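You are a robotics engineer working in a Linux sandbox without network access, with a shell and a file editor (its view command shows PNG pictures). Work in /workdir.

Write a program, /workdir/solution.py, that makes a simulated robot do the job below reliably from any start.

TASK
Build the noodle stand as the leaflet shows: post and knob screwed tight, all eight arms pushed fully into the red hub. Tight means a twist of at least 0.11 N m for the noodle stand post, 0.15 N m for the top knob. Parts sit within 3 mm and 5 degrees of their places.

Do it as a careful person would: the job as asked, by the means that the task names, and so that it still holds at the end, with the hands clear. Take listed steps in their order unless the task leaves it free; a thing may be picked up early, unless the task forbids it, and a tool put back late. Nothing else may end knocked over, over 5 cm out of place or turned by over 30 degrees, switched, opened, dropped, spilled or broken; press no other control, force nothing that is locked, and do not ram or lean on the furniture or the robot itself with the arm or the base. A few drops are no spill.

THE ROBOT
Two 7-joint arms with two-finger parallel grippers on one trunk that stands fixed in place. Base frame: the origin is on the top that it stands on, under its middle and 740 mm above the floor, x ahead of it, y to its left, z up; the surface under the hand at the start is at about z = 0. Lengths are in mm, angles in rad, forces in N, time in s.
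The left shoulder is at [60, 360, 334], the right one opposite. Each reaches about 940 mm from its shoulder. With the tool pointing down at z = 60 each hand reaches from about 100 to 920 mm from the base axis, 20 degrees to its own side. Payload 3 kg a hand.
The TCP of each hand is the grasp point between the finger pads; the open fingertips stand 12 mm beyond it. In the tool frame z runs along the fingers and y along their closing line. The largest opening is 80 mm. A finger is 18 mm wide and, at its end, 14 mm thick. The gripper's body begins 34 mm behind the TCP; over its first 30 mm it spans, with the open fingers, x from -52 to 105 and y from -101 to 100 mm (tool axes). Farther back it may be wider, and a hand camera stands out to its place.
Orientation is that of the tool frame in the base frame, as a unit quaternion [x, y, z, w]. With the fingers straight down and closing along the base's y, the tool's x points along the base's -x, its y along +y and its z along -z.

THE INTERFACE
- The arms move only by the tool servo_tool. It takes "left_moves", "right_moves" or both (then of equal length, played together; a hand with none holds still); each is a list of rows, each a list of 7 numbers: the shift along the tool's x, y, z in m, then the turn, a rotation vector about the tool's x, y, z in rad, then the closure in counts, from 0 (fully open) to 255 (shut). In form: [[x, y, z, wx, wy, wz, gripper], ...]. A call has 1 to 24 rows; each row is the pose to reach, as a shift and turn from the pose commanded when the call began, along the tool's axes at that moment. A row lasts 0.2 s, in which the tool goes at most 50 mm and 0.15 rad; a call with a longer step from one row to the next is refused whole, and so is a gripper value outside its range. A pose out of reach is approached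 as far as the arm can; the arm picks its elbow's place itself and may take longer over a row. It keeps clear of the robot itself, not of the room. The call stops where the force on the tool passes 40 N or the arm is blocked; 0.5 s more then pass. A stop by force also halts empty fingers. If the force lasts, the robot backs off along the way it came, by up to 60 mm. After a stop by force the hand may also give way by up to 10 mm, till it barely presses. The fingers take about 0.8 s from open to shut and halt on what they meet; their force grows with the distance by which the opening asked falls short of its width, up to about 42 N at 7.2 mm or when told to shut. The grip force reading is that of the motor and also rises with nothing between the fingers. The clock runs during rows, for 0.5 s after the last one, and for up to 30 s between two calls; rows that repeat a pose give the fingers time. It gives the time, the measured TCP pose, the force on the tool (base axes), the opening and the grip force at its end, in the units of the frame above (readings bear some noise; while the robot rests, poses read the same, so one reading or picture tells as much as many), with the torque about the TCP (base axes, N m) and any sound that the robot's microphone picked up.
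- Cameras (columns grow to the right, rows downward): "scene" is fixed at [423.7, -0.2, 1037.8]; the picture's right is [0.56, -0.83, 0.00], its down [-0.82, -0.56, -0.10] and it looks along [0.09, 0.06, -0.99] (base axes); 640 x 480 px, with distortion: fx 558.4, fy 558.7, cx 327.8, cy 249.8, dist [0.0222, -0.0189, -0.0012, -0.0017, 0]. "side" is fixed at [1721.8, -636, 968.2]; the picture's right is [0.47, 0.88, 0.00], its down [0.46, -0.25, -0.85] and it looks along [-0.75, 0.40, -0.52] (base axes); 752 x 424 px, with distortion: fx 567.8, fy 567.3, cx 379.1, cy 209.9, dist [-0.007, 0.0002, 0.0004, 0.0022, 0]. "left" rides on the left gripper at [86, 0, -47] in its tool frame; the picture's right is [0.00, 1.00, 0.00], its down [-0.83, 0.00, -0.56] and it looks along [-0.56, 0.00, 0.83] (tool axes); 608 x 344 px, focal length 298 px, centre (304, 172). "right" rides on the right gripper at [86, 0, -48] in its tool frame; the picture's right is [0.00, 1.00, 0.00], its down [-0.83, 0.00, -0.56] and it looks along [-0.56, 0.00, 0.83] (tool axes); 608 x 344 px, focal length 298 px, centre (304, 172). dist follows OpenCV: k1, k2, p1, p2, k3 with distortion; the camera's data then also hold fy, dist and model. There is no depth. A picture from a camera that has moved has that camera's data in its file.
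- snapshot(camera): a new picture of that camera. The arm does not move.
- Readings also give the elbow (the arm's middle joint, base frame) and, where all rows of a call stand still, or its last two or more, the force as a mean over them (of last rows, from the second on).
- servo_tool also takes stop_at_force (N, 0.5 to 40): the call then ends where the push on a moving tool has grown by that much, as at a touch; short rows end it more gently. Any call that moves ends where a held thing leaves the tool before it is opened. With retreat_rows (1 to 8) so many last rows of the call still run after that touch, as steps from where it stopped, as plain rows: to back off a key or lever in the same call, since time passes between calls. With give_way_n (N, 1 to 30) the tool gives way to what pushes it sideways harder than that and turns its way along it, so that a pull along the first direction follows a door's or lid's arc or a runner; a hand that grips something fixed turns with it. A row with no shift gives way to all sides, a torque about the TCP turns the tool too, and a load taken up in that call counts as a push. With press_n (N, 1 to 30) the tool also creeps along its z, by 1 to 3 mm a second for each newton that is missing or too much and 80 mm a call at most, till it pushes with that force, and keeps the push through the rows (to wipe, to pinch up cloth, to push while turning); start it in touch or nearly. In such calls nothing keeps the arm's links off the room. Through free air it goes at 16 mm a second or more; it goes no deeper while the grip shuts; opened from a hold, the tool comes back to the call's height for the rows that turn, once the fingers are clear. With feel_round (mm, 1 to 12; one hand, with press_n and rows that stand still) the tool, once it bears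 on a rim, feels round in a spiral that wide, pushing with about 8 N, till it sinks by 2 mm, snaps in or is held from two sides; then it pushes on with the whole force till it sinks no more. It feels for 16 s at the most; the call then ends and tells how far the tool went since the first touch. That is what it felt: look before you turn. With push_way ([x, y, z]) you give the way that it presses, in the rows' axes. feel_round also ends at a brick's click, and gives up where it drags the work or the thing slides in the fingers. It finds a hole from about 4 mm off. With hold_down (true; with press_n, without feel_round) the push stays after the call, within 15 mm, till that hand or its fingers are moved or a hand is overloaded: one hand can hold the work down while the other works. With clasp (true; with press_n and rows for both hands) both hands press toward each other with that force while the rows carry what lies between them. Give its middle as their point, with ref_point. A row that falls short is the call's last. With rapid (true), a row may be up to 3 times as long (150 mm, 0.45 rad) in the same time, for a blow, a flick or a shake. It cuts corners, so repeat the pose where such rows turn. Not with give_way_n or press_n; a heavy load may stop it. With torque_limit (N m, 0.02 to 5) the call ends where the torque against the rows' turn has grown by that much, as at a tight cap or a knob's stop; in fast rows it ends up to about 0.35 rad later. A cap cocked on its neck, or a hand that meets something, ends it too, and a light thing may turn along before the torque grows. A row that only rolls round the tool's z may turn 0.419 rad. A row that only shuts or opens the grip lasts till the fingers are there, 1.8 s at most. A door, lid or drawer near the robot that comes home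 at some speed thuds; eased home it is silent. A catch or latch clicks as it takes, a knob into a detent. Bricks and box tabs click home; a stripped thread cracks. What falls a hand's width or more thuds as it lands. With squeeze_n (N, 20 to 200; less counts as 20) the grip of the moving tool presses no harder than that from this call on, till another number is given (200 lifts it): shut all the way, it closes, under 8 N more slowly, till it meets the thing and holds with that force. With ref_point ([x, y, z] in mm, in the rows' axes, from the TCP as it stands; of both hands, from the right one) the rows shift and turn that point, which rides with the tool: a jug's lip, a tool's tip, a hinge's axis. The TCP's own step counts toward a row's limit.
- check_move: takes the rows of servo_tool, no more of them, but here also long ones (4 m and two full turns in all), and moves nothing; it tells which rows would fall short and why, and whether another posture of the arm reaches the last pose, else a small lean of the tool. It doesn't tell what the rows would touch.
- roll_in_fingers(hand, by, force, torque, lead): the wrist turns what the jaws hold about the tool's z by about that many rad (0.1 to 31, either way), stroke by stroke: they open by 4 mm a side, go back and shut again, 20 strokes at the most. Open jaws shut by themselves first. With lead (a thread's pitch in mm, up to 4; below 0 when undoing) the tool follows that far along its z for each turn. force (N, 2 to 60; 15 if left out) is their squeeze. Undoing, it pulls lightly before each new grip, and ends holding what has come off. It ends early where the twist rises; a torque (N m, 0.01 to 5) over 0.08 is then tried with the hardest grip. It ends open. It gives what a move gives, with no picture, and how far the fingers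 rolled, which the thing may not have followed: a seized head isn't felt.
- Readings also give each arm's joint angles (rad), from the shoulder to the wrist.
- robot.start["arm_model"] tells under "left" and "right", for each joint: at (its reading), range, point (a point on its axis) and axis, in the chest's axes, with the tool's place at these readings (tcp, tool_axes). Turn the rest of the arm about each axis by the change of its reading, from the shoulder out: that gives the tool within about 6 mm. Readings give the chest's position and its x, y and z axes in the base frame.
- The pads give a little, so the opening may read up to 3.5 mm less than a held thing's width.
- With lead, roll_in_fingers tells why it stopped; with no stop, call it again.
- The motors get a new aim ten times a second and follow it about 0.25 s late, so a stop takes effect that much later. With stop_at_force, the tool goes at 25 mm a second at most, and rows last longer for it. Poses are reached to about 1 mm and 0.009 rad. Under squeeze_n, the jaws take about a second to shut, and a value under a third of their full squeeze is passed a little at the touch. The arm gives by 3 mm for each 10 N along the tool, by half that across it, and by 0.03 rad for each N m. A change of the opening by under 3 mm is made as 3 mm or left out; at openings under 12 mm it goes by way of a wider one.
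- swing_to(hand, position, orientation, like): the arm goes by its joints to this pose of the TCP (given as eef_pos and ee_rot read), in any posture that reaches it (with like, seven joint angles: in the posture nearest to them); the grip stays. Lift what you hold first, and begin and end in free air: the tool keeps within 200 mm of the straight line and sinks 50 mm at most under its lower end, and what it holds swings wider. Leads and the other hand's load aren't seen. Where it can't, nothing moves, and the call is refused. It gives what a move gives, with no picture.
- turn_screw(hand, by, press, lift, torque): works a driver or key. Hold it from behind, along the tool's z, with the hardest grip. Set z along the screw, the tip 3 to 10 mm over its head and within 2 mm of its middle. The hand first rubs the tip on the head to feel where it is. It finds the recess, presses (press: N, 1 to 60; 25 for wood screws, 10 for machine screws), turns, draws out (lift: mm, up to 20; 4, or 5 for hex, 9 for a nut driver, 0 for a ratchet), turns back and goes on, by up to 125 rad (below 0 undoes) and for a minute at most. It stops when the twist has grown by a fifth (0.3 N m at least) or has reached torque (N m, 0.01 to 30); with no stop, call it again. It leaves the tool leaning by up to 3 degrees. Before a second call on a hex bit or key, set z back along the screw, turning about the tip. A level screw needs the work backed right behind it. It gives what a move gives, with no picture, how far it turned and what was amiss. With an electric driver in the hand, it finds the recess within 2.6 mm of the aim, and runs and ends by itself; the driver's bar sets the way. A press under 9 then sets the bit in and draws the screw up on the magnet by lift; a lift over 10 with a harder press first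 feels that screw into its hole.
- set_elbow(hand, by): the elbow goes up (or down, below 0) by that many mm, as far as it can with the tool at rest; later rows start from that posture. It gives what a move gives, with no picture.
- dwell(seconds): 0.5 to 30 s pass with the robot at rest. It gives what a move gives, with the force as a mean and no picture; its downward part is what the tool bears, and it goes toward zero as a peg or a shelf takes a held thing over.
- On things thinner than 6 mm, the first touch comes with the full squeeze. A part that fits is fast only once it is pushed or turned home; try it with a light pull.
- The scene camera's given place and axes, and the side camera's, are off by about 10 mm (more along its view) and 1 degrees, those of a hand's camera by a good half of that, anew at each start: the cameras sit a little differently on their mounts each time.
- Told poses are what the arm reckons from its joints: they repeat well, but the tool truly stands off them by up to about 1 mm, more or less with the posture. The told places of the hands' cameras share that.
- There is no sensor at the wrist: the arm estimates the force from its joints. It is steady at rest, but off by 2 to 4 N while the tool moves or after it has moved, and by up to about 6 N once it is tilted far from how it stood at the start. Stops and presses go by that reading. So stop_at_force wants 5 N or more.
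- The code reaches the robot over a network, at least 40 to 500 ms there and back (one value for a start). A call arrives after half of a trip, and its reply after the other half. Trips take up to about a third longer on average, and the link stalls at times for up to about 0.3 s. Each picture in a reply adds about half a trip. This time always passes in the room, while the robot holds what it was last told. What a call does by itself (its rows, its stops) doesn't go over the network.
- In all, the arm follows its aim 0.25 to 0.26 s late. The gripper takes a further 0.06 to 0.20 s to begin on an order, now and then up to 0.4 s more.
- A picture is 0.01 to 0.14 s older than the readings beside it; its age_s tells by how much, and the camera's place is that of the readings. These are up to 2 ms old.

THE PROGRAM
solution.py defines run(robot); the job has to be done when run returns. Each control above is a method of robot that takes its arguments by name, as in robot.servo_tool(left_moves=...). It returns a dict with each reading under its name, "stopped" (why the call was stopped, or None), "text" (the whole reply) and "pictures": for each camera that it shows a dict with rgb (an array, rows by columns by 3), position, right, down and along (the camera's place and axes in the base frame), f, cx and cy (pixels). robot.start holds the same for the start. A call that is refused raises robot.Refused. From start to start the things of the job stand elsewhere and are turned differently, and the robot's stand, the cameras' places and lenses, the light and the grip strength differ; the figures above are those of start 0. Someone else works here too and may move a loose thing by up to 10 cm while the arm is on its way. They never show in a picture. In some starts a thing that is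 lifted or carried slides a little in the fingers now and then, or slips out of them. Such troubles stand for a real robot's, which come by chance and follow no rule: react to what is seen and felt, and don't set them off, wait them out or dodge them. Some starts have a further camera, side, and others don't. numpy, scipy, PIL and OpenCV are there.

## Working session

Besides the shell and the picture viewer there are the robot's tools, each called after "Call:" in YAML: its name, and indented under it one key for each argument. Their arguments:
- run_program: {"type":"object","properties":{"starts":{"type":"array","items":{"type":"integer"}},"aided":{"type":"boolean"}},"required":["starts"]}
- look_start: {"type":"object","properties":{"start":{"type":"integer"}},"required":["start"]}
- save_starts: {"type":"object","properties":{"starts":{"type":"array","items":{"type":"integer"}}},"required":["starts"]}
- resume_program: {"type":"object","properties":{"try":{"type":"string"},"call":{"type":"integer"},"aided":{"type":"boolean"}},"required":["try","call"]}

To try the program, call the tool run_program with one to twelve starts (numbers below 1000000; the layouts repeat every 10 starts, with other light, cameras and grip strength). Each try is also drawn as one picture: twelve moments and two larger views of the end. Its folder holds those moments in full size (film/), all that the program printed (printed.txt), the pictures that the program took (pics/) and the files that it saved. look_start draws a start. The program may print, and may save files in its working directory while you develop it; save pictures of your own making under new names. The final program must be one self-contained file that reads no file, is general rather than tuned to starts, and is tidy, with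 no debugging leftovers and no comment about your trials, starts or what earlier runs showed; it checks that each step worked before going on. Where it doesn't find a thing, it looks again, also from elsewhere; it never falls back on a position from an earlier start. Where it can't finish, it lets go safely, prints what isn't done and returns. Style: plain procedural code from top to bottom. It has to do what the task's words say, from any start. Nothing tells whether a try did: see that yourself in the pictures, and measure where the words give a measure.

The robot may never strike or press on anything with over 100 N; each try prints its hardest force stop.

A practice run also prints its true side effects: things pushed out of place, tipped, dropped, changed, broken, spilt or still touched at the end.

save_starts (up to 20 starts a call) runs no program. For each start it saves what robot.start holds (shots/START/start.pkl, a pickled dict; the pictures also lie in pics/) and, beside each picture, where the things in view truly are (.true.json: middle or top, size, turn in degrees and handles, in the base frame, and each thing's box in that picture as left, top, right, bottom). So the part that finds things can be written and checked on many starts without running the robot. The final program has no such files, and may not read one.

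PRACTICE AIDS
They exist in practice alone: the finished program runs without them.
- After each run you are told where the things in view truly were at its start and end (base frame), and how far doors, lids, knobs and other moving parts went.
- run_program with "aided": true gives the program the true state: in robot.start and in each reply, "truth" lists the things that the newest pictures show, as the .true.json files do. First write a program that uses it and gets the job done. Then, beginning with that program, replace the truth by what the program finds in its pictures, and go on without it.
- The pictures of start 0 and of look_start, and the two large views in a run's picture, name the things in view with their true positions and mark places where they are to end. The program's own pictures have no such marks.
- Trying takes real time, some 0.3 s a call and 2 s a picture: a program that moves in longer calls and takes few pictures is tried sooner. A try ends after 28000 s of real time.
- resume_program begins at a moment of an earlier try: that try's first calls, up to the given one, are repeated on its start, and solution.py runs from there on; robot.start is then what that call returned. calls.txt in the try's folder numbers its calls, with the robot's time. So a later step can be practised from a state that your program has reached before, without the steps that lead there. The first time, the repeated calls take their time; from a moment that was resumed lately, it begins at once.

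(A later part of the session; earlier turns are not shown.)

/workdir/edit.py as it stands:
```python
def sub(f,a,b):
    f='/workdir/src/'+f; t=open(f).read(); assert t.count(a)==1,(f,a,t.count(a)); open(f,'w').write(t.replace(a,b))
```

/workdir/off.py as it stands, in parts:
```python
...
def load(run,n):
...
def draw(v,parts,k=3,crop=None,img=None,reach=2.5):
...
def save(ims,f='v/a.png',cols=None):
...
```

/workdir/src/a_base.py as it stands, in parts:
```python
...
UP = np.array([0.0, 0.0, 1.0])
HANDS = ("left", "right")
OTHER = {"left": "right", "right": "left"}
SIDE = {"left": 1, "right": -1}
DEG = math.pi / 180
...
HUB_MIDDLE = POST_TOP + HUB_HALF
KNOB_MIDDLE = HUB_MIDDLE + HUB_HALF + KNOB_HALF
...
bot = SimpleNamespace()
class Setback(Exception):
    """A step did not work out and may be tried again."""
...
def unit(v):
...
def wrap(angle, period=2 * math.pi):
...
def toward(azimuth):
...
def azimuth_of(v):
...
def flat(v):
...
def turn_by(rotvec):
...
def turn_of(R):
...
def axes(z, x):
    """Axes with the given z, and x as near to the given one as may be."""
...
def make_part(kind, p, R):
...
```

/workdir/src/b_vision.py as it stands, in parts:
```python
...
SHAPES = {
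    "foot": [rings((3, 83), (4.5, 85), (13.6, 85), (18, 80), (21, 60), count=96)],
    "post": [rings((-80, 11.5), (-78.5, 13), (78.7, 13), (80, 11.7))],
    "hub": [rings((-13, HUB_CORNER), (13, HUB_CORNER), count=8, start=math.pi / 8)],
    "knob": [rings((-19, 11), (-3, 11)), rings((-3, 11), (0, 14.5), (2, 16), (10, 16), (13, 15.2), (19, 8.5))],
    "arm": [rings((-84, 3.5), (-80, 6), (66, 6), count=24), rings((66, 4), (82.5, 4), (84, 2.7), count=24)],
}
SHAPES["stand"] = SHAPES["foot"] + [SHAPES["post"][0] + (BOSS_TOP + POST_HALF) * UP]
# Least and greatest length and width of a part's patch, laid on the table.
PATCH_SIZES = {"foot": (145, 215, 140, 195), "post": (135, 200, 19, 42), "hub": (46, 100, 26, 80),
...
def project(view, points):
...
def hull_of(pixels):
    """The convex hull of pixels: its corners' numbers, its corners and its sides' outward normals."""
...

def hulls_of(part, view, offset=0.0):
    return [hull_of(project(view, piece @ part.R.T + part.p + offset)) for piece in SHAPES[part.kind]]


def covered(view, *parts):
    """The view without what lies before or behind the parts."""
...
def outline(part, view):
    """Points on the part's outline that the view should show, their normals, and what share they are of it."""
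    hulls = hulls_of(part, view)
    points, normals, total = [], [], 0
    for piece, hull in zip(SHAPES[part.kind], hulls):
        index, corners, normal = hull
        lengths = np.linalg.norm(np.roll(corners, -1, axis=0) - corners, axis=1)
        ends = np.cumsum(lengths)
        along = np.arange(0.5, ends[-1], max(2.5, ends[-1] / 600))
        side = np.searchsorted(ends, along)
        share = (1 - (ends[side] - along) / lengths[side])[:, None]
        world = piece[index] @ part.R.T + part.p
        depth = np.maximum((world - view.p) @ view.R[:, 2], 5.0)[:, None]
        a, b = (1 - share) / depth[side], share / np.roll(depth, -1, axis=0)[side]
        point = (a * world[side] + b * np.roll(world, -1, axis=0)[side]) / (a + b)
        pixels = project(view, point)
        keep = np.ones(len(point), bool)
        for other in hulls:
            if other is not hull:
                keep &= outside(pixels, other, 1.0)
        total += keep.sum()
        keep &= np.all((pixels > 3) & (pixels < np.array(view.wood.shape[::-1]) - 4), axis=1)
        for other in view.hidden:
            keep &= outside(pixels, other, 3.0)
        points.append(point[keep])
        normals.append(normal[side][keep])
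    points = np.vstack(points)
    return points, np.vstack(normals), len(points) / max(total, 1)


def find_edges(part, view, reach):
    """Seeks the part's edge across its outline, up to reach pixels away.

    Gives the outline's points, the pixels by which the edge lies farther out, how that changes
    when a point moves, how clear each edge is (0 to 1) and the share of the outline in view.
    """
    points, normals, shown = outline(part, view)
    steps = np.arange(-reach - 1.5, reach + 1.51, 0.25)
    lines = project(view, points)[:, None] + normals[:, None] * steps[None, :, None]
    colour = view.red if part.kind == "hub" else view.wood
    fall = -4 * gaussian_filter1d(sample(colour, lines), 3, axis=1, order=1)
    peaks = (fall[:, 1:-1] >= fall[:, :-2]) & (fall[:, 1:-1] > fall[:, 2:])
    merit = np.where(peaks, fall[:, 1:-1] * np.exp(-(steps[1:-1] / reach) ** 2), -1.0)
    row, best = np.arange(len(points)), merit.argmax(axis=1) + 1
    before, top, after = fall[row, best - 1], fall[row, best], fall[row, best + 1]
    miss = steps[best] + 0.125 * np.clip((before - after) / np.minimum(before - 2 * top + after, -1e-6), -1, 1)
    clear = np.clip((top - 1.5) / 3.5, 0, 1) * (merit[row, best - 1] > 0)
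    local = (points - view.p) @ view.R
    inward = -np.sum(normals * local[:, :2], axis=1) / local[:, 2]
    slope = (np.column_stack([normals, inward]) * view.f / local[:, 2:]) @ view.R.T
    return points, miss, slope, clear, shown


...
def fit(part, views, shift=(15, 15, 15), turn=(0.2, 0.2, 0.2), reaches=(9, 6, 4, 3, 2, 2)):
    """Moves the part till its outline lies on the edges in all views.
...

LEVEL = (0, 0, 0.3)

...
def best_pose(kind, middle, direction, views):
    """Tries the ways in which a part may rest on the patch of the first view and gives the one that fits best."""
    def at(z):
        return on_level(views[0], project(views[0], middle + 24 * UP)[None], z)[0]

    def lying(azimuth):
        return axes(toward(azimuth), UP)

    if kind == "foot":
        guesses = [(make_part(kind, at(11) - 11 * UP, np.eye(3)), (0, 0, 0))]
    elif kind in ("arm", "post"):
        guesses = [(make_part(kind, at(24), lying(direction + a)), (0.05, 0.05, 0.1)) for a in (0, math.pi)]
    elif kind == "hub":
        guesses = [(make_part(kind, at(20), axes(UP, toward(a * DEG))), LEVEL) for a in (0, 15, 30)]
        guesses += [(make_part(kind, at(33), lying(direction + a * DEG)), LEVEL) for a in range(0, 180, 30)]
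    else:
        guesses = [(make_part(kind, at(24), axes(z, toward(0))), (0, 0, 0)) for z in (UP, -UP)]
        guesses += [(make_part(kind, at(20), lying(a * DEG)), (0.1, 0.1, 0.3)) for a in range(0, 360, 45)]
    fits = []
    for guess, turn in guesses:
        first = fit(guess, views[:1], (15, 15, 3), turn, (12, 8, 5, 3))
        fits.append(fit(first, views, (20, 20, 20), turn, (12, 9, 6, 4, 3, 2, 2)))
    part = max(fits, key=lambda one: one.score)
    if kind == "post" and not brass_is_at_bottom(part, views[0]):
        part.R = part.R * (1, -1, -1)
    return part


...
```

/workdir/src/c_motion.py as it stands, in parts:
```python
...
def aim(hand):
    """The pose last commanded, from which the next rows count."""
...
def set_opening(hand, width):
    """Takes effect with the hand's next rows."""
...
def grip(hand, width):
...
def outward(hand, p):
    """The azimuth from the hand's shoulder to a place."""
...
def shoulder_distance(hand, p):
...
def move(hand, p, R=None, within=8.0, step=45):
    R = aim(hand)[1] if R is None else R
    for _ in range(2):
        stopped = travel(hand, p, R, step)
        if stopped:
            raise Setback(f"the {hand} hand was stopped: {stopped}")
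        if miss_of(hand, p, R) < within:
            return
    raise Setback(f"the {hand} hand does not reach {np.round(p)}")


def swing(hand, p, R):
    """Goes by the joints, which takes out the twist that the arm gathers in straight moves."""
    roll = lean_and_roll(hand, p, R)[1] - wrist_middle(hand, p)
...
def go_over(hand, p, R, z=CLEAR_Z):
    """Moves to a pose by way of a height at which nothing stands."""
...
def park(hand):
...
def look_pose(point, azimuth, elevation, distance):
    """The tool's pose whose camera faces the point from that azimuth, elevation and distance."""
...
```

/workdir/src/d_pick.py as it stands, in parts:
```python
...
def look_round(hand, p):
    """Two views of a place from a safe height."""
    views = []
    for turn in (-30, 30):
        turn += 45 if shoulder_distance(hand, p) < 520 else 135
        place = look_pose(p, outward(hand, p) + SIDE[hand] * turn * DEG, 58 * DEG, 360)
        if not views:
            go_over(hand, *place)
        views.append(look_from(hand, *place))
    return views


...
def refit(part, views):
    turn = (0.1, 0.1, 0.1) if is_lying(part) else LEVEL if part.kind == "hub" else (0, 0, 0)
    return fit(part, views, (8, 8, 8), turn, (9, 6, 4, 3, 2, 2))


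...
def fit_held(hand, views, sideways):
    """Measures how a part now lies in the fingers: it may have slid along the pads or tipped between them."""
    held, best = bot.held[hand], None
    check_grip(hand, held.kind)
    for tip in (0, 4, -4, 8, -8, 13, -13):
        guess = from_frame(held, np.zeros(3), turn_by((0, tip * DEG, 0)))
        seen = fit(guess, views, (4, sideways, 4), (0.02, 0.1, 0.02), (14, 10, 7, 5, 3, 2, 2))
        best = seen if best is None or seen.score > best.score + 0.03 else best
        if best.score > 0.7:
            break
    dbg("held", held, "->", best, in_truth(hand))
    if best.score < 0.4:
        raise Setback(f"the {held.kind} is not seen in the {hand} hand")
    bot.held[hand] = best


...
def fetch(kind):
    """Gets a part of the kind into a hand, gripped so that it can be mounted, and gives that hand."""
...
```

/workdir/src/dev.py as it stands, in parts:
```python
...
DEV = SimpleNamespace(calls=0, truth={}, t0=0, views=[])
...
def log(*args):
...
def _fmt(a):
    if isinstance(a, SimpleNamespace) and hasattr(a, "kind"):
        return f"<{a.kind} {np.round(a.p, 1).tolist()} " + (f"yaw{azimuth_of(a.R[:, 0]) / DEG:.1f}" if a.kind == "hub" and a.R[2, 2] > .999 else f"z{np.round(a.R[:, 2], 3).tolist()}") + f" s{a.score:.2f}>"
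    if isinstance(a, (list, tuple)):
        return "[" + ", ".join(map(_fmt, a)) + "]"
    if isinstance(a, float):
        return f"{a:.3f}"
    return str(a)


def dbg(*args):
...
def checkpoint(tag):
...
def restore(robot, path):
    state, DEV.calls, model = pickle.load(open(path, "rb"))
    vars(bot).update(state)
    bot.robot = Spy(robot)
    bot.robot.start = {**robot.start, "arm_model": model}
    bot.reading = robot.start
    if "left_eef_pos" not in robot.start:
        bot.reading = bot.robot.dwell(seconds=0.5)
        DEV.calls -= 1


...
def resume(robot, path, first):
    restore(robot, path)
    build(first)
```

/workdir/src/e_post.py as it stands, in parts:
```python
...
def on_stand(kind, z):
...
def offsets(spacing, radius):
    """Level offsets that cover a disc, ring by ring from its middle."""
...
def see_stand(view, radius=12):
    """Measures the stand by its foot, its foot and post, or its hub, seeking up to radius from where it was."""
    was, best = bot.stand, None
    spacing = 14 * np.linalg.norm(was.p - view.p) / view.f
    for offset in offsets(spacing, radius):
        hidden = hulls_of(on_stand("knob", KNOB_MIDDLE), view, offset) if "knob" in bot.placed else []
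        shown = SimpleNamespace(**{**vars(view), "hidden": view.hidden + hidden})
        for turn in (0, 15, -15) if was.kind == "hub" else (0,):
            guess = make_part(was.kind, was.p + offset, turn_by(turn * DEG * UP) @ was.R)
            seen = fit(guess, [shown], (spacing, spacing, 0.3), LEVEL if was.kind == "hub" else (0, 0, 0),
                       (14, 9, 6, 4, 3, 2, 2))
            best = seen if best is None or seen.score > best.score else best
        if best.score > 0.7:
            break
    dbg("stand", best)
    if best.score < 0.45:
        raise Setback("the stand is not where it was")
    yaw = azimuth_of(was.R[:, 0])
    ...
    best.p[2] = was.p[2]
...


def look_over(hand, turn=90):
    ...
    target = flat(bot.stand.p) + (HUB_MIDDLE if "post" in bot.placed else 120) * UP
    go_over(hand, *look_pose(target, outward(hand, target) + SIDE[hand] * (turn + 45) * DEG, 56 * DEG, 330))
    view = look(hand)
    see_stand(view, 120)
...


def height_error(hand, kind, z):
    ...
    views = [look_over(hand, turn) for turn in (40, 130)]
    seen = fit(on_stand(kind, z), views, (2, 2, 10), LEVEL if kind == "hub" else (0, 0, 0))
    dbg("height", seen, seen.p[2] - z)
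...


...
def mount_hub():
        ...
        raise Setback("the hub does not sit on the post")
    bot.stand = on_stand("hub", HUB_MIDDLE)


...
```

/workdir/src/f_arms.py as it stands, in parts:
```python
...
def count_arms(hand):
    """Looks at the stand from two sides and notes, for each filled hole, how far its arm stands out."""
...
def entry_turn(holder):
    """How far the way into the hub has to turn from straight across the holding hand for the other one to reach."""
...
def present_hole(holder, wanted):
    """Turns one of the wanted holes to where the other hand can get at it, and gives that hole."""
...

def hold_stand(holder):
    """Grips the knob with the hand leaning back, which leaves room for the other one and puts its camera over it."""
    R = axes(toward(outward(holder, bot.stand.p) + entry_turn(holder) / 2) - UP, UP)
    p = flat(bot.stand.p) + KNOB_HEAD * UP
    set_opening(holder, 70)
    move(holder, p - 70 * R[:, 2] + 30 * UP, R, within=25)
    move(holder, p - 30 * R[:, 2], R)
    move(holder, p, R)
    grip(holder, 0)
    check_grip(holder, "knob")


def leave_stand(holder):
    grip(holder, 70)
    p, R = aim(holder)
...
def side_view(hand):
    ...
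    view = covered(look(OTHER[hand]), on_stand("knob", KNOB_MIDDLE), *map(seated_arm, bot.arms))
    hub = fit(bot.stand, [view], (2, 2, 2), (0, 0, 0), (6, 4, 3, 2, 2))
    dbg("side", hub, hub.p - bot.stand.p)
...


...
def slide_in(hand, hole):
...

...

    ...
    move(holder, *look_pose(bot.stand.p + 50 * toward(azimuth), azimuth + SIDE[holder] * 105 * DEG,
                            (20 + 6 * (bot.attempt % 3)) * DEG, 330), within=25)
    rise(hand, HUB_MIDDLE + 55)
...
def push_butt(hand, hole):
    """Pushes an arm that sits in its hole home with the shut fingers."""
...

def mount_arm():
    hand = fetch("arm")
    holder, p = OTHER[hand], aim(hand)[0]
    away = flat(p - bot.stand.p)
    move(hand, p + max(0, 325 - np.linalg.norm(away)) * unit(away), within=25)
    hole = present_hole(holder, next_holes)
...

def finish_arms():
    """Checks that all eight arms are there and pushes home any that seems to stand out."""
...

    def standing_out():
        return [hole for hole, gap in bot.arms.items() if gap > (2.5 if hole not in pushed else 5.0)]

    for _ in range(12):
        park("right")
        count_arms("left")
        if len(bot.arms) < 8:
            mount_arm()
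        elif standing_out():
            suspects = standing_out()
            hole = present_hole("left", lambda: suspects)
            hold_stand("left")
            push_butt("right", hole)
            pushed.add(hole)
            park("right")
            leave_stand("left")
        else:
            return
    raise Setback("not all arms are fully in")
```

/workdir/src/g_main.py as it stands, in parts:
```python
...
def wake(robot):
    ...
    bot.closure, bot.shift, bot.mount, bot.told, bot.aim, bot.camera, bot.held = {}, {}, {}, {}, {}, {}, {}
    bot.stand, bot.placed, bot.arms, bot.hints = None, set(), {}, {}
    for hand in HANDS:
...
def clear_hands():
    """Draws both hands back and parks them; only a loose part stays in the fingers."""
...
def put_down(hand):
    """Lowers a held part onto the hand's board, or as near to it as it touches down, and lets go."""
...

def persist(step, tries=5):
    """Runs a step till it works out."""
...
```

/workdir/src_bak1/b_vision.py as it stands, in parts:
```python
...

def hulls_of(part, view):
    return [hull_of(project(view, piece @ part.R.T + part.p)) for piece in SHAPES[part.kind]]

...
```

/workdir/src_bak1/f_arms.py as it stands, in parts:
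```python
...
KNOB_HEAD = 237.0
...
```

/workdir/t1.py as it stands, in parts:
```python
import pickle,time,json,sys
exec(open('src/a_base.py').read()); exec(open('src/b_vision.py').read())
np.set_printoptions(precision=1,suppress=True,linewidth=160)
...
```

```bash
cd /workdir && cat > t10.py <<'E'
from off import *
from off import _fmt
ims=[]
for n in (744,746,720):
    v=load('035_start7',n)
    bot.stand=make_part('hub',[519.3,-110,199],axes(UP,toward(-54.5*DEG)))
    w=covered(v,on_stand('knob',KNOB_MIDDLE))
    s=fit(bot.stand,[w],(3,3,.3),LEVEL); print(_fmt(s))
    c=project(v,s.p[None])[0].astype(int); crop=(max(c[0]-65,0),max(c[1]-55,0),c[0]+65,c[1]+55)
    ims+=[draw(w,[s],4,crop),draw(w,[s],4,crop,img=v.red)]
save(ims,cols=2)
E
python3 t10.py
```

```text
<hub [519.0, -110.2, 199.0] yaw-54.9 s0.69>
<hub [518.6, -109.2, 199.0] yaw-54.8 s0.59>
<hub [518.8, -110.0, 199.0] yaw-54.6 s0.67>
```

View /workdir/v/a.png

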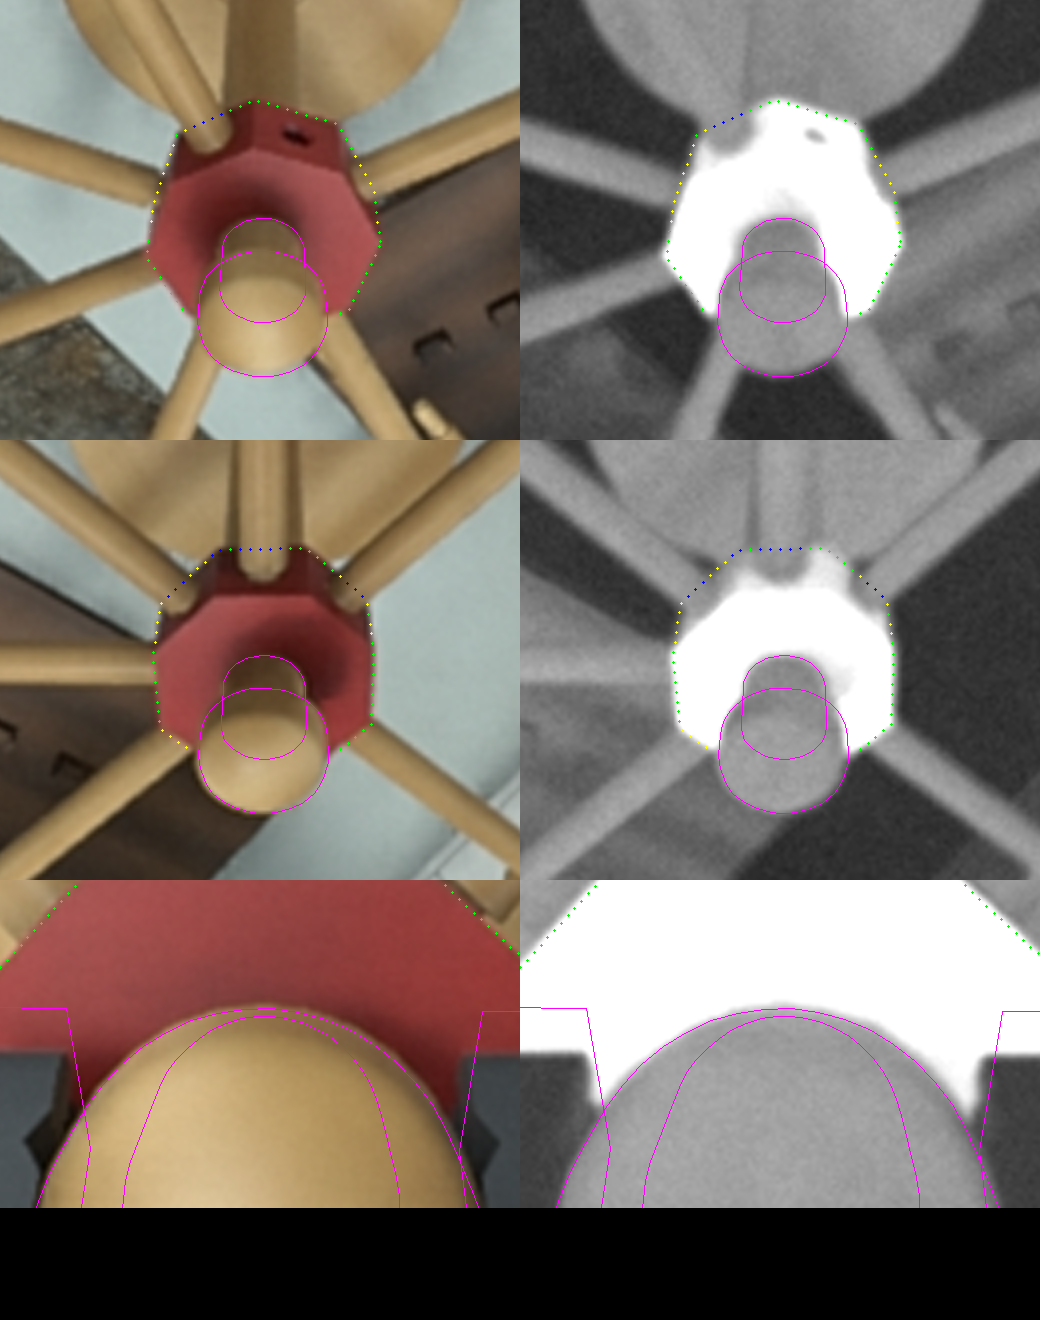

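```bash
cd /workdir && python3 - <<'E'
from edit import sub
sub('b_vision.py','''# Least and greatest length''','''SHAPES["crown"] = SHAPES["hub"] + [SHAPES["hub"][0][8:]]
# Least and greatest length''')
sub('b_vision.py','''SHAPES["stand"] =''','''# The stand is known by foot and post, later by its crown: the hub's outline and that of its top face.
SHAPES["stand"] =''')
sub('b_vision.py','''            if other is not hull:
''','''            if other is not hull and part.kind != "crown":
''')
sub('b_vision.py','''    colour = view.red if part.kind == "hub" else view.wood
    fall''','''    colour = view.red if part.kind in ("hub", "crown") else view.wood
    fall''')
sub('e_post.py','''    was, best = bot.stand, None
    spacing = 14 * np.linalg.norm(was.p - view.p) / view.f
    for offset in offsets(spacing, radius):
        hidden = hulls_of(on_stand("knob", KNOB_MIDDLE), view, offset) if "knob" in bot.placed else []
        shown = SimpleNamespace(**{**vars(view), "hidden": view.hidden + hidden})
        for turn in (0, 15, -15) if was.kind == "hub" else (0,):
            guess = make_part(was.kind, was.p + offset, turn_by(turn * DEG * UP) @ was.R)
            seen = fit(guess, [shown], (spacing, spacing, 0.3), LEVEL if was.kind == "hub" else (0, 0, 0),
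                       (14, 9, 6, 4, 3, 2, 2))
''','''    was, best = bot.stand, None
    spacing = 14 * np.linalg.norm(was.p - view.p) / view.f
    turns, give = ((0, 15, -15), LEVEL) if was.kind == "crown" else ((0,), FIXED)
    for offset in offsets(spacing, radius):
        for turn in turns:
            seen = make_part(was.kind, was.p + offset, turn_by(turn * DEG * UP) @ was.R)
            for reaches in ((14, 9, 6), (4, 3, 2, 2)):
                knob = make_part("knob", flat(seen.p) + KNOB_MIDDLE * UP, np.eye(3))
                shown = covered(view, knob) if "knob" in bot.placed else view
                seen = fit(seen, [shown], (spacing, spacing, 0.3), give, reaches)
''')
sub('e_post.py','bot.stand = on_stand("hub", HUB_MIDDLE)','bot.stand = on_stand("crown", HUB_MIDDLE)')
sub('e_post.py','LEVEL if kind == "hub" else (0, 0, 0)','LEVEL if kind == "hub" else FIXED')
sub('e_post.py','its foot and post, or its hub,','its foot and post, or its crown,')
sub('b_vision.py','LEVEL = (0, 0, 0.3)','# How far a fit may turn a part: about the vertical only, or not at all.\nLEVEL, FIXED = (0, 0, 0.3), (0, 0, 0)')
sub('b_vision.py','np.eye(3)), (0, 0, 0))]','np.eye(3)), FIXED)]')
sub('b_vision.py','axes(z, toward(0))), (0, 0, 0))','axes(z, toward(0))), FIXED)')
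sub('d_pick.py','if part.kind == "hub" else (0, 0, 0)','if part.kind == "hub" else FIXED')
sub('f_arms.py','(2, 2, 2), (0, 0, 0),','(2, 2, 2), FIXED,')
sub('b_vision.py','def hulls_of(part, view, offset=0.0):\n    return [hull_of(project(view, piece @ part.R.T + part.p + offset))','def hulls_of(part, view):\n    return [hull_of(project(view, piece @ part.R.T + part.p))')
sub('dev.py','if a.kind == "hub" and','if a.kind in ("hub", "crown") and')
sub('dev.py','''    vars(bot).update(state)
''','''    vars(bot).update(state)
    if bot.stand.kind == "hub":
        bot.stand.kind = "crown"
''')
E
cat > t11.py <<'E'
import off
from off import *
import re,time
off.dbg=lambda *a:None
rng=np.random.default_rng(0)
for run in ('035_start7','035_start6','035_start9','035_start1','033_start4'):
    L=open(glob.glob(f'runs/{run}*')[0]+'/log.txt').read().split('\n')
    ns=[int(l.split()[0][1:]) for l in L if ' stand <hub' in l]
    ns=ns[-34::2]; res=[];res2=[]; t0=time.time()
    for n in ns:
        v=load(run,n); h=[t for t in DEV.truth if 'hub' in t['name']][0]
        c=np.array([*h['centre'][:2],199.]); bot.placed={'knob'}
        far=np.linalg.norm(v.p-c)>250
        for out,off_ in ((res,2),(res2,40 if far else 9)):
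            bot.stand=make_part('crown',c+off_*toward(rng.uniform(0,6.3)),axes(UP,toward((h['yaw']+rng.uniform(-4,4))*DEG)))
            try:
                see_stand(v,120 if far else 12); out.append((np.linalg.norm(bot.stand.p-c),wrap(azimuth_of(bot.stand.R[:,0])/DEG-h['yaw'],45),bot.stand.score))
            except Setback: out.append((99,0,0))
    for r in (res,res2):
        r=np.array(r); print(run,len(r),'err max',r[:,0].max().round(1),'yaw',abs(r[:,1]).max().round(1),'score',r[:,2].min().round(2),np.median(r[:,2]).round(2),round(time.time()-t0))
E
python3 t11.py
```

```text
035_start7 17 err max 1.2 yaw 0.9 score 0.67 0.7 46
035_start7 17 err max 1.2 yaw 1.0 score 0.67 0.7 46
035_start6 17 err max 0.9 yaw 1.4 score 0.54 0.71 65
035_start6 17 err max 0.8 yaw 1.1 score 0.55 0.71 65
035_start9 17 err max 2.1 yaw 1.9 score 0.6 0.76 41
035_start9 17 err max 2.1 yaw 1.3 score 0.59 0.76 41
035_start1 17 err max 1.7 yaw 2.3 score 0.65 0.74 38
035_start1 17 err max 1.7 yaw 2.6 score 0.65 0.71 38
033_start4 17 err max 2.1 yaw 1.3 score 0.6 0.71 45
033_start4 17 err max 2.1 yaw 1.2 score 0.6 0.71 45
```

```bash
cd /workdir && cat > t11.py <<'E'
import off
from off import *
import re,time
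off.dbg=lambda *a:None
rng=np.random.default_rng(0); worst=[]
for run in ('035_start7','035_start6','035_start9','035_start1'):
    L=open(glob.glob(f'runs/{run}*')[0]+'/log.txt').read().split('\n')
    ns=[int(l.split()[0][1:]) for l in L if ' stand <hub' in l][-21:]
    out=[]
    for n in ns:
        v=load(run,n); h=[t for t in DEV.truth if 'hub' in t['name']][0]
        c=np.array([*h['centre'][:2],199.]); far=np.linalg.norm(v.p-c)>250; sc=[]
        spacing = 14 * np.linalg.norm(c - v.p) / v.f
        for offs in offsets(spacing,2.1*spacing):
            seen=make_part('crown',c+offs,axes(UP,toward(h['yaw']*DEG)))
            for reaches in ((14, 9, 6), (4, 3, 2, 2)):
                w=covered(v,make_part("knob", flat(seen.p) + KNOB_MIDDLE * UP, np.eye(3)))
                seen=fit(seen,[w],(spacing,spacing,.3),LEVEL,reaches)
            sc.append((np.linalg.norm(seen.p-c),seen.score))
            if not offs.any(): worst.append((seen.score,far,w,seen))
        out.append(f"{'F' if far else 'n'}{sc[0][1]:.2f}/{max([s for d,s in sc if d>4],default=0):.2f}")
    print(run,*out)
worst.sort(key=lambda x:x[0])
a=[w for w in worst if w[1]][0]; b=[w for w in worst if not w[1]][0]
ims=[]
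for s,far,w,seen in (a,b):
    c=project(w,seen.p[None])[0].astype(int); k=4 if far else 2; r=280//k; crop=(max(c[0]-r,0),max(c[1]-r,0),c[0]+r,c[1]+r)
    ims.append(draw(w,[seen],k,crop))
save(ims)
E
python3 t11.py
```

```text
035_start7 n0.74/0.33 n0.80/0.26 F0.68/0.26 F0.70/0.37 n0.81/0.20 F0.68/0.39 F0.70/0.24 F0.70/0.38 n0.70/0.25 F0.67/0.40 F0.68/0.25 F0.72/0.38 n0.72/0.25 F0.67/0.39 F0.67/0.24 F0.71/0.40 n0.71/0.27 F0.67/0.40 F0.71/0.25 F0.71/0.38 n0.71/0.27
035_start6 n0.82/0.20 n0.89/0.24 F0.61/0.25 F0.69/0.36 n0.79/0.20 F0.55/0.24 F0.69/0.35 n0.80/0.27 n0.88/0.23 n0.80/0.27 F0.66/0.34 F0.62/0.36 F0.61/0.38 F0.67/0.31 n0.79/0.25 F0.54/0.26 F0.72/0.34 n0.81/0.28 n0.87/0.30 F0.63/0.33 F0.62/0.35
035_start9 n0.94/0.21 n0.98/0.35 F0.63/0.25 F0.73/0.34 n0.79/0.21 F0.60/0.27 F0.74/0.34 n0.93/0.31 n0.98/0.24 n0.85/0.27 F0.70/0.34 F0.64/0.32 F0.62/0.36 F0.73/0.32 n0.80/0.28 F0.59/0.25 F0.74/0.37 n0.90/0.28 n0.97/0.31 F0.69/0.27 F0.65/0.40
035_start1 F0.77/0.35 n0.97/0.27 n0.98/0.23 n0.78/0.27 F0.76/0.35 F0.65/0.24 n0.74/0.24 F0.74/0.32 F0.74/0.37 n0.70/0.23 F0.76/0.35 F0.68/0.24 F0.73/0.36 F0.74/0.27 n0.71/0.26 F0.69/0.26 F0.75/0.36 n0.97/0.24 n0.98/0.29 F0.67/0.26 F0.75/0.35
```

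View /workdir/v/a.png

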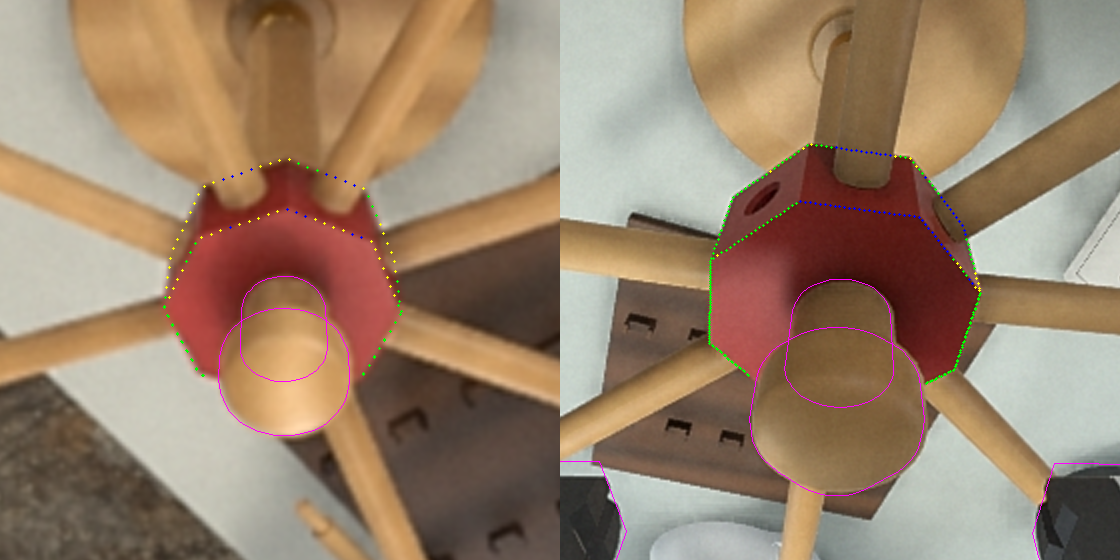

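```bash
cd /workdir && python3 - <<'E'
from edit import sub
sub('e_post.py','''    turns, give = ((0, 15, -15), LEVEL) if was.kind == "crown" else ((0,), FIXED)
''','''    turns, give, enough = ((0, 15, -15), LEVEL, 0.55) if was.kind == "crown" else ((0,), FIXED, 0.7)
''')
sub('e_post.py','''        if best.score > 0.7:
            break
    dbg("stand", best)
    if best.score < 0.45:''','''        if best.score > enough:
            break
    dbg("stand", best)
    if best.score < 0.42:''')
sub('e_post.py','''    go_over(hand, *look_pose(target, outward(hand, target) + SIDE[hand] * (turn + 45) * DEG, 56 * DEG, 330))
''','''    azimuth = outward(hand, target) + SIDE[hand] * (turn + 45 + 10 * bot.variation) * DEG
    go_over(hand, *look_pose(target, azimuth, 56 * DEG, 330))
''')
sub('c_motion.py','''            return
    raise Setback(f"the {hand} hand does not reach {np.round(p)}")


def swing''','''            return
        if "out of reach" in bot.reading["text"]:
            break
    raise Setback(f"the {hand} hand does not reach {np.round(p)}")


def can_reach(hand, p, R):
    p0, R0 = aim(hand)
    row = [float(v) for v in (*(R0.T @ (p - p0) / 1000), *turn_of(R0.T @ R))] + [bot.closure[hand]]
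    return "fall short" not in bot.robot.check_move(**{hand + "_moves": [row]})["text"]


def swing''')
sub('f_arms.py','''def hold_stand(holder):
    """Grips the knob with the hand leaning back, which leaves room for the other one and puts its camera over it."""
    R = axes(toward(outward(holder, bot.stand.p) + entry_turn(holder) / 2) - UP, UP)
    p = flat(bot.stand.p) + KNOB_HEAD * UP
    set_opening(holder, 70)
    move(holder, p - 70 * R[:, 2] + 30 * UP, R, within=25)
    move(holder, p - 30 * R[:, 2], R)
    move(holder, p, R)
    grip(holder, 0)
''','''def hold_stand(holder):
    """Grips the knob with the hand leaning back, which leaves room for the other one and puts its camera over it."""
    R = axes(toward(outward(holder, bot.stand.p) + entry_turn(holder) / 2) - 0.7 * UP, UP)
    p = flat(bot.stand.p) + KNOB_HEAD * UP
    set_opening(holder, 70)
    move(holder, p - 70 * R[:, 2] + 35 * UP, R, within=25)
    if not can_reach(holder, p, R):
        dbg("backing off")
        place = aim(OTHER[holder])[0]
        move(OTHER[holder], place + 70 * unit(flat(place - p)), within=25)
    move(holder, p - 30 * R[:, 2], R)
    move(holder, p, R)
    grip(holder, 0)
''')
sub('f_arms.py','(20 + 6 * (bot.attempt % 3)) * DEG','(20 + 6 * abs(bot.variation)) * DEG')
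t=open('/workdir/src/f_arms.py').read()
t=t[:t.index('def finish_arms')]+'''def standing_out():
    """The holes whose arms seem to stand out; an arm that was felt to be home a second time is doubted less."""
    return [hole for hole, gap in bot.arms.items() if gap > (5.0 if hole in bot.pushed_again else 2.5)]


def check_arms():
    """Tells whether all eight arms are fully in; if one stands out, pushes it home."""
    park("right")
    count_arms("left")
    suspects = standing_out()
    if suspects:
        hole = present_hole("left", lambda: suspects)
        hold_stand("left")
        push_butt("right", hole)
        bot.pushed_again.add(hole)
        park("right")
        leave_stand("left")
    return len(bot.arms) == 8 and not suspects
'''
open('/workdir/src/f_arms.py','w').write(t)
sub('f_arms.py','''def mount_arm():
    hand = fetch("arm")
''','''def mount_arm():
    if len(bot.arms) == 8:
        return
    hand = fetch("arm")
''')
t=open('/workdir/src/g_main.py').read()
t=t[:t.index('def persist')]+'''def persist(step):
    """Runs a step till it works out, looking at the stand anew and from other sides after each setback."""
    for bot.variation in (0, 1, -1, 2, -2):
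        try:
            if bot.variation:
                clear_hands()
            if bot.variation and bot.stand:
                (count_arms if bot.arms else look_over)("right" if bot.held["left"] else "left")
                clear_hands()
            return step()
        except (Setback, bot.robot.Refused) as trouble:
            dbg("SETBACK", step.__name__, trouble)
            print(f"setback: {trouble}")
    raise Setback("gave up")


def build(first=0):
    """Does the steps in their order and gives what is left undone."""
    steps = {"finding the foot": survey, "post": mount_post, "hub": mount_hub, "knob": mount_knob}
    undone = [*steps, "arms"]
    try:
        for name, step in steps.items():
            if 5 - len(undone) >= first:
                persist(step)
                checkpoint(6 - len(undone))
            undone.remove(name)
        for _ in range(20):
            if len(bot.arms) < 8:
                persist(mount_arm)
                checkpoint(4 + len(bot.arms))
            elif persist(check_arms):
                return []
    except Setback:
        pass
    return undone


def leave():
    """Ends with both hands empty and clear of the stand."""
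    clear_hands()
    for hand in HANDS:
        if bot.held[hand]:
            put_down(hand)
            park(hand)


def do_job(first=0):
    undone = build(first)
    for _ in range(3):
        try:
            leave()
            break
        except (Setback, bot.robot.Refused) as trouble:
            dbg("SETBACK leave", trouble)
            print(f"setback: {trouble}")
    checkpoint(13)
    print(f"not done: {', '.join(undone)} ({len(bot.arms)} of 8 arms are in)" if undone else "the stand is built")
'''
open('/workdir/src/g_main.py','w').write(t)
sub('g_main.py','bot.stand, bot.placed, bot.arms, bot.hints = None, set(), {}, {}','bot.stand, bot.placed, bot.arms, bot.pushed_again, bot.hints = None, set(), {}, set(), {}')
sub('dev.py','    build(first)','    vars(bot).setdefault("pushed_again", set())\n    do_job(first)')
sub('d_pick.py','turn += 45 if shoulder_distance(hand, p) < 520 else 135','turn += 8 * bot.variation + (45 if shoulder_distance(hand, p) < 520 else 135)')
E
sed -i 's/build()/do_job()/' exp/full.py; python3 build.py dev exp/full.py
```

```text
1580 lines
```

Call:
run_program:
  starts: [12,18,11,17]
  aided: true

```text
start 12: the program ran to its end; ended at 1287 s after 740 calls; force stops 0; side effects: none; picture: runs/037_start12/film.png
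truly, at the start (base frame, mm): noodle stand foot middle [572.0, -129.0, 20.0], turned 12.0 degrees; arm hub middle [404.0, 126.0, 22.0], turned 178.0 degrees; drying arm middle [627.0, -393.0, 23.0], turned -1.0 degrees; drying arm middle [585.0, -392.0, 23.0], turned -1.0 degrees; drying arm middle [543.0, -391.0, 23.0], turned -1.0 degrees; drying arm middle [619.0, 148.0, 23.0], turned -180.0 degrees; drying arm middle [577.0, 148.0, 23.0], turned -180.0 degrees; drying arm middle [535.0, 148.0, 23.0], turned -180.0 degrees; drying arm middle [493.0, 148.0, 23.0], turned -180.0 degrees; noodle stand post middle [440.0, -398.0, 30.0], turned -1.0 degrees; top knob middle [418.0, 270.0, 28.0], turned -94.0 degrees; left noodle board middle [521.0, -395.0, 13.0], turned 89.0 degrees; right noodle board middle [513.0, 152.0, 11.0], turned 90.0 degrees
truly, at the end (base frame, mm): noodle stand foot middle [572.0, -142.0, 20.0], turned 107.0 degrees; arm hub middle [572.0, -142.0, 199.0], turned 8.0 degrees; drying arm middle [586.0, -237.0, 196.0], turned -2.0 degrees; drying arm middle [558.0, -48.0, 196.0], turned 178.0 degrees; drying arm middle [478.0, -157.0, 196.0], turned -92.0 degrees; drying arm middle [666.0, -129.0, 196.0], turned 87.0 degrees; drying arm middle [648.0, -199.0, 196.0], turned 64.0 degrees; drying arm middle [495.0, -86.0, 196.0], turned -116.0 degrees; drying arm middle [515.0, -219.0, 196.0], turned -25.0 degrees; drying arm middle [628.0, -66.0, 196.0], turned 154.0 degrees; noodle stand post middle [572.0, -142.0, 126.0], turned -39.0 degrees; top knob middle [572.0, -142.0, 231.0], turned -142.0 degrees; left noodle board middle [520.0, -395.0, 13.0], turned 89.0 degrees; small yellow t-shirt middle [167.0, -580.0, 38.0], its own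 corners (two of the hem, then the upper outer ends) [[166.0, -568.0, 27.0], [153.0, -586.0, 5.0], [226.0, -602.0, 5.0], [85.0, -620.0, 7.0]], the middle of its top edge [160.0, -641.0, 5.0], 18% lying open; ironing basket middle [170.0, -587.0, 23.0], turned 180.0 degrees
setback: the knob is no longer where it was
the stand is built

start 18: the program ran to its end; ended at 1012 s after 734 calls; force stops 0; side effects: none; picture: runs/037_start18/film.png
truly, at the start (base frame, mm): noodle stand foot middle [572.0, -128.0, 20.0], turned 1.0 degrees; arm hub middle [430.0, -10.0, 22.0], turned -52.0 degrees; drying arm middle [625.0, -430.0, 23.0], turned -2.0 degrees; drying arm middle [583.0, -428.0, 23.0], turned -2.0 degrees; drying arm middle [541.0, -427.0, 23.0], turned -2.0 degrees; drying arm middle [499.0, -425.0, 23.0], turned -2.0 degrees; drying arm middle [621.0, 101.0, 23.0], turned 180.0 degrees; drying arm middle [579.0, 101.0, 23.0], turned 180.0 degrees; drying arm middle [537.0, 101.0, 23.0], turned 180.0 degrees; drying arm middle [495.0, 101.0, 23.0], turned 180.0 degrees; noodle stand post middle [438.0, -432.0, 30.0], turned -2.0 degrees; top knob middle [674.0, 152.0, 19.0], turned -26.0 degrees; left noodle board middle [519.0, -430.0, 13.0], turned 88.0 degrees; right noodle board middle [515.0, 105.0, 11.0], turned 90.0 degrees
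truly, at the end (base frame, mm): noodle stand foot middle [577.0, -139.0, 20.0], turned 102.0 degrees; arm hub middle [578.0, -138.0, 199.0], turned 148.0 degrees; drying arm middle [600.0, -232.0, 196.0], turned 2.0 degrees; drying arm middle [558.0, -44.0, 196.0], turned -180.0 degrees; drying arm middle [483.0, -157.0, 196.0], turned -91.0 degrees; drying arm middle [672.0, -116.0, 196.0], turned 91.0 degrees; drying arm middle [659.0, -188.0, 196.0], turned 69.0 degrees; drying arm middle [494.0, -88.0, 196.0], turned -107.0 degrees; drying arm middle [529.0, -220.0, 196.0], turned -20.0 degrees; drying arm middle [628.0, -57.0, 196.0], turned 159.0 degrees; noodle stand post middle [577.0, -139.0, 126.0], turned -32.0 degrees; top knob middle [577.0, -139.0, 231.0], turned -68.0 degrees; left noodle board middle [518.0, -430.0, 13.0], turned 88.0 degrees; small yellow t-shirt middle [167.0, -629.0, 38.0], its own corners (two of the hem, then the upper outer ends) [[167.0, -618.0, 27.0], [153.0, -636.0, 5.0], [226.0, -652.0, 5.0], [85.0, -670.0, 7.0]], the middle of its top edge [160.0, -691.0, 5.0], 18% lying open; ironing basket middle [170.0, -637.0, 23.0], turned -180.0 degrees
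the stand is built

start 11: the program ran to its end; ended at 622 s after 396 calls; force stops 0; side effects: none; picture: runs/037_start11/film.png
truly, at the start (base frame, mm): noodle stand foot middle [466.0, 20.0, 20.0], turned -125.0 degrees; arm hub middle [204.0, 63.0, 22.0], turned -148.0 degrees; drying arm middle [694.0, -102.0, 23.0], turned 48.0 degrees; drying arm middle [666.0, -133.0, 23.0], turned 48.0 degrees; drying arm middle [638.0, -164.0, 23.0], turned 48.0 degrees; drying arm middle [610.0, -195.0, 23.0], turned 48.0 degrees; drying arm middle [328.0, 257.0, 23.0], turned -136.0 degrees; drying arm middle [298.0, 227.0, 23.0], turned -136.0 degrees; drying arm middle [268.0, 198.0, 23.0], turned -136.0 degrees; drying arm middle [238.0, 168.0, 23.0], turned -136.0 degrees; noodle stand post middle [576.0, -247.0, 30.0], turned 48.0 degrees; top knob middle [117.0, 148.0, 28.0], turned -59.0 degrees; noodle stand leaflet middle [344.0, -260.0, 133.0], turned 134.0 degrees; left noodle board middle [626.0, -183.0, 13.0], turned 138.0 degrees
truly, at the end (base frame, mm): noodle stand foot middle [475.0, 15.0, 20.0], turned -169.0 degrees; arm hub middle [474.0, 14.0, 199.0], turned -85.0 degrees; drying arm middle [694.0, -102.0, 23.0], turned 48.0 degrees; drying arm middle [666.0, -133.0, 23.0], turned 48.0 degrees; drying arm middle [636.0, -164.0, 23.0], turned 48.0 degrees; drying arm middle [610.0, -195.0, 23.0], turned 48.0 degrees; drying arm middle [328.0, 257.0, 23.0], turned -136.0 degrees; drying arm middle [298.0, 227.0, 23.0], turned -136.0 degrees; drying arm middle [696.0, -166.0, 35.0], turned 180.0 degrees; drying arm middle [238.0, 168.0, 23.0], turned -136.0 degrees; noodle stand post middle [475.0, 15.0,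 126.0], turned -175.0 degrees; top knob middle [475.0, 15.0, 231.0], turned 12.0 degrees; small yellow t-shirt middle [528.0, -574.0, 38.0], its own corners (two of the hem, then the upper outer ends) [[519.0, -566.0, 27.0], [523.0, -589.0, 5.0], [585.0, -548.0, 5.0], [499.0, -661.0, 7.0]], the middle of its top edge [566.0, -622.0, 5.0], 18% lying open; ironing basket middle [536.0, -577.0, 23.0], turned -135.0 degrees; noodle stand leaflet middle [344.0, -260.0, 133.0], turned 134.0 degrees
setback: the left hand does not reach [455.  30. 254.]
setback: the left hand does not reach [455.  30. 254.]
setback: the left hand does not reach [455.  30. 254.]
setback: the left hand does not reach [455.  30. 254.]
setback: the left hand does not reach [455.  29. 254.]
not done: arms (0 of 8 arms are in)

start 17: the program ran to its end; ended at 910 s after 629 calls; force stops 0; side effects: none; picture: runs/037_start17/film.png
truly, at the start (base frame, mm): noodle stand foot middle [523.0, -104.0, 20.0], turned -173.0 degrees; arm hub middle [390.0, 76.0, 22.0], turned -111.0 degrees; drying arm middle [626.0, -380.0, 23.0], turned -3.0 degrees; drying arm middle [584.0, -378.0, 23.0], turned -3.0 degrees; drying arm middle [542.0, -376.0, 23.0], turned -3.0 degrees; drying arm middle [500.0, -375.0, 23.0], turned -3.0 degrees; drying arm middle [618.0, 152.0, 23.0], turned 179.0 degrees; drying arm middle [576.0, 153.0, 23.0], turned 179.0 degrees; drying arm middle [534.0, 154.0, 23.0], turned 179.0 degrees; drying arm middle [492.0, 155.0, 23.0], turned 179.0 degrees; noodle stand post middle [439.0, -381.0, 30.0], turned -3.0 degrees; top knob middle [430.0, 238.0, 28.0], turned 9.0 degrees; left noodle board middle [520.0, -380.0, 13.0], turned 87.0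 degrees; right noodle board middle [513.0, 158.0, 11.0], turned 89.0 degrees; noodle stand leaflet middle [203.0, -37.0, 133.0], turned 91.0 degrees
truly, at the end (base frame, mm): noodle stand foot middle [525.0, -103.0, 20.0], turned 178.0 degrees; arm hub middle [525.0, -103.0, 199.0], turned -8.0 degrees; drying arm middle [510.0, -197.0, 196.0], turned -19.0 degrees; drying arm middle [431.0, -89.0, 196.0], turned -109.0 degrees; drying arm middle [539.0, -9.0, 196.0], turned 161.0 degrees; drying arm middle [619.0, -117.0, 196.0], turned 71.0 degrees; drying arm middle [618.0, 152.0, 23.0], turned 179.0 degrees; drying arm middle [576.0, 153.0, 23.0], turned 179.0 degrees; drying arm middle [534.0, 169.0, 23.0], turned -1.0 degrees; drying arm middle [492.0, 155.0, 23.0], turned 179.0 degrees; noodle stand post middle [525.0, -103.0, 126.0], turned -144.0 degrees; top knob middle [525.0, -103.0, 231.0], turned -150.0 degrees; left noodle board middle [520.0, -379.0, 13.0], turned 87.0 degrees; small yellow t-shirt middle [167.0, -579.0, 38.0], its own corners (two of the hem, then the upper outer ends) [[167.0, -568.0, 27.0], [153.0, -586.0, 5.0], [226.0, -602.0, 5.0], [85.0, -620.0, 7.0]], the middle of its top edge [160.0, -641.0, 5.0], 18% lying open; ironing basket middle [170.0, -587.0, 23.0], turned -180.0 degrees
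setback: the right hand does not reach [ 504. -116.  254.]
setback: the right hand does not reach [ 504. -116.  254.]
setback: the right hand does not reach [ 504. -115.  254.]
setback: the right hand does not reach [ 504. -116.  254.]
setback: the right hand does not reach [ 504. -115.  254.]
not done: arms (4 of 8 arms are in)
```

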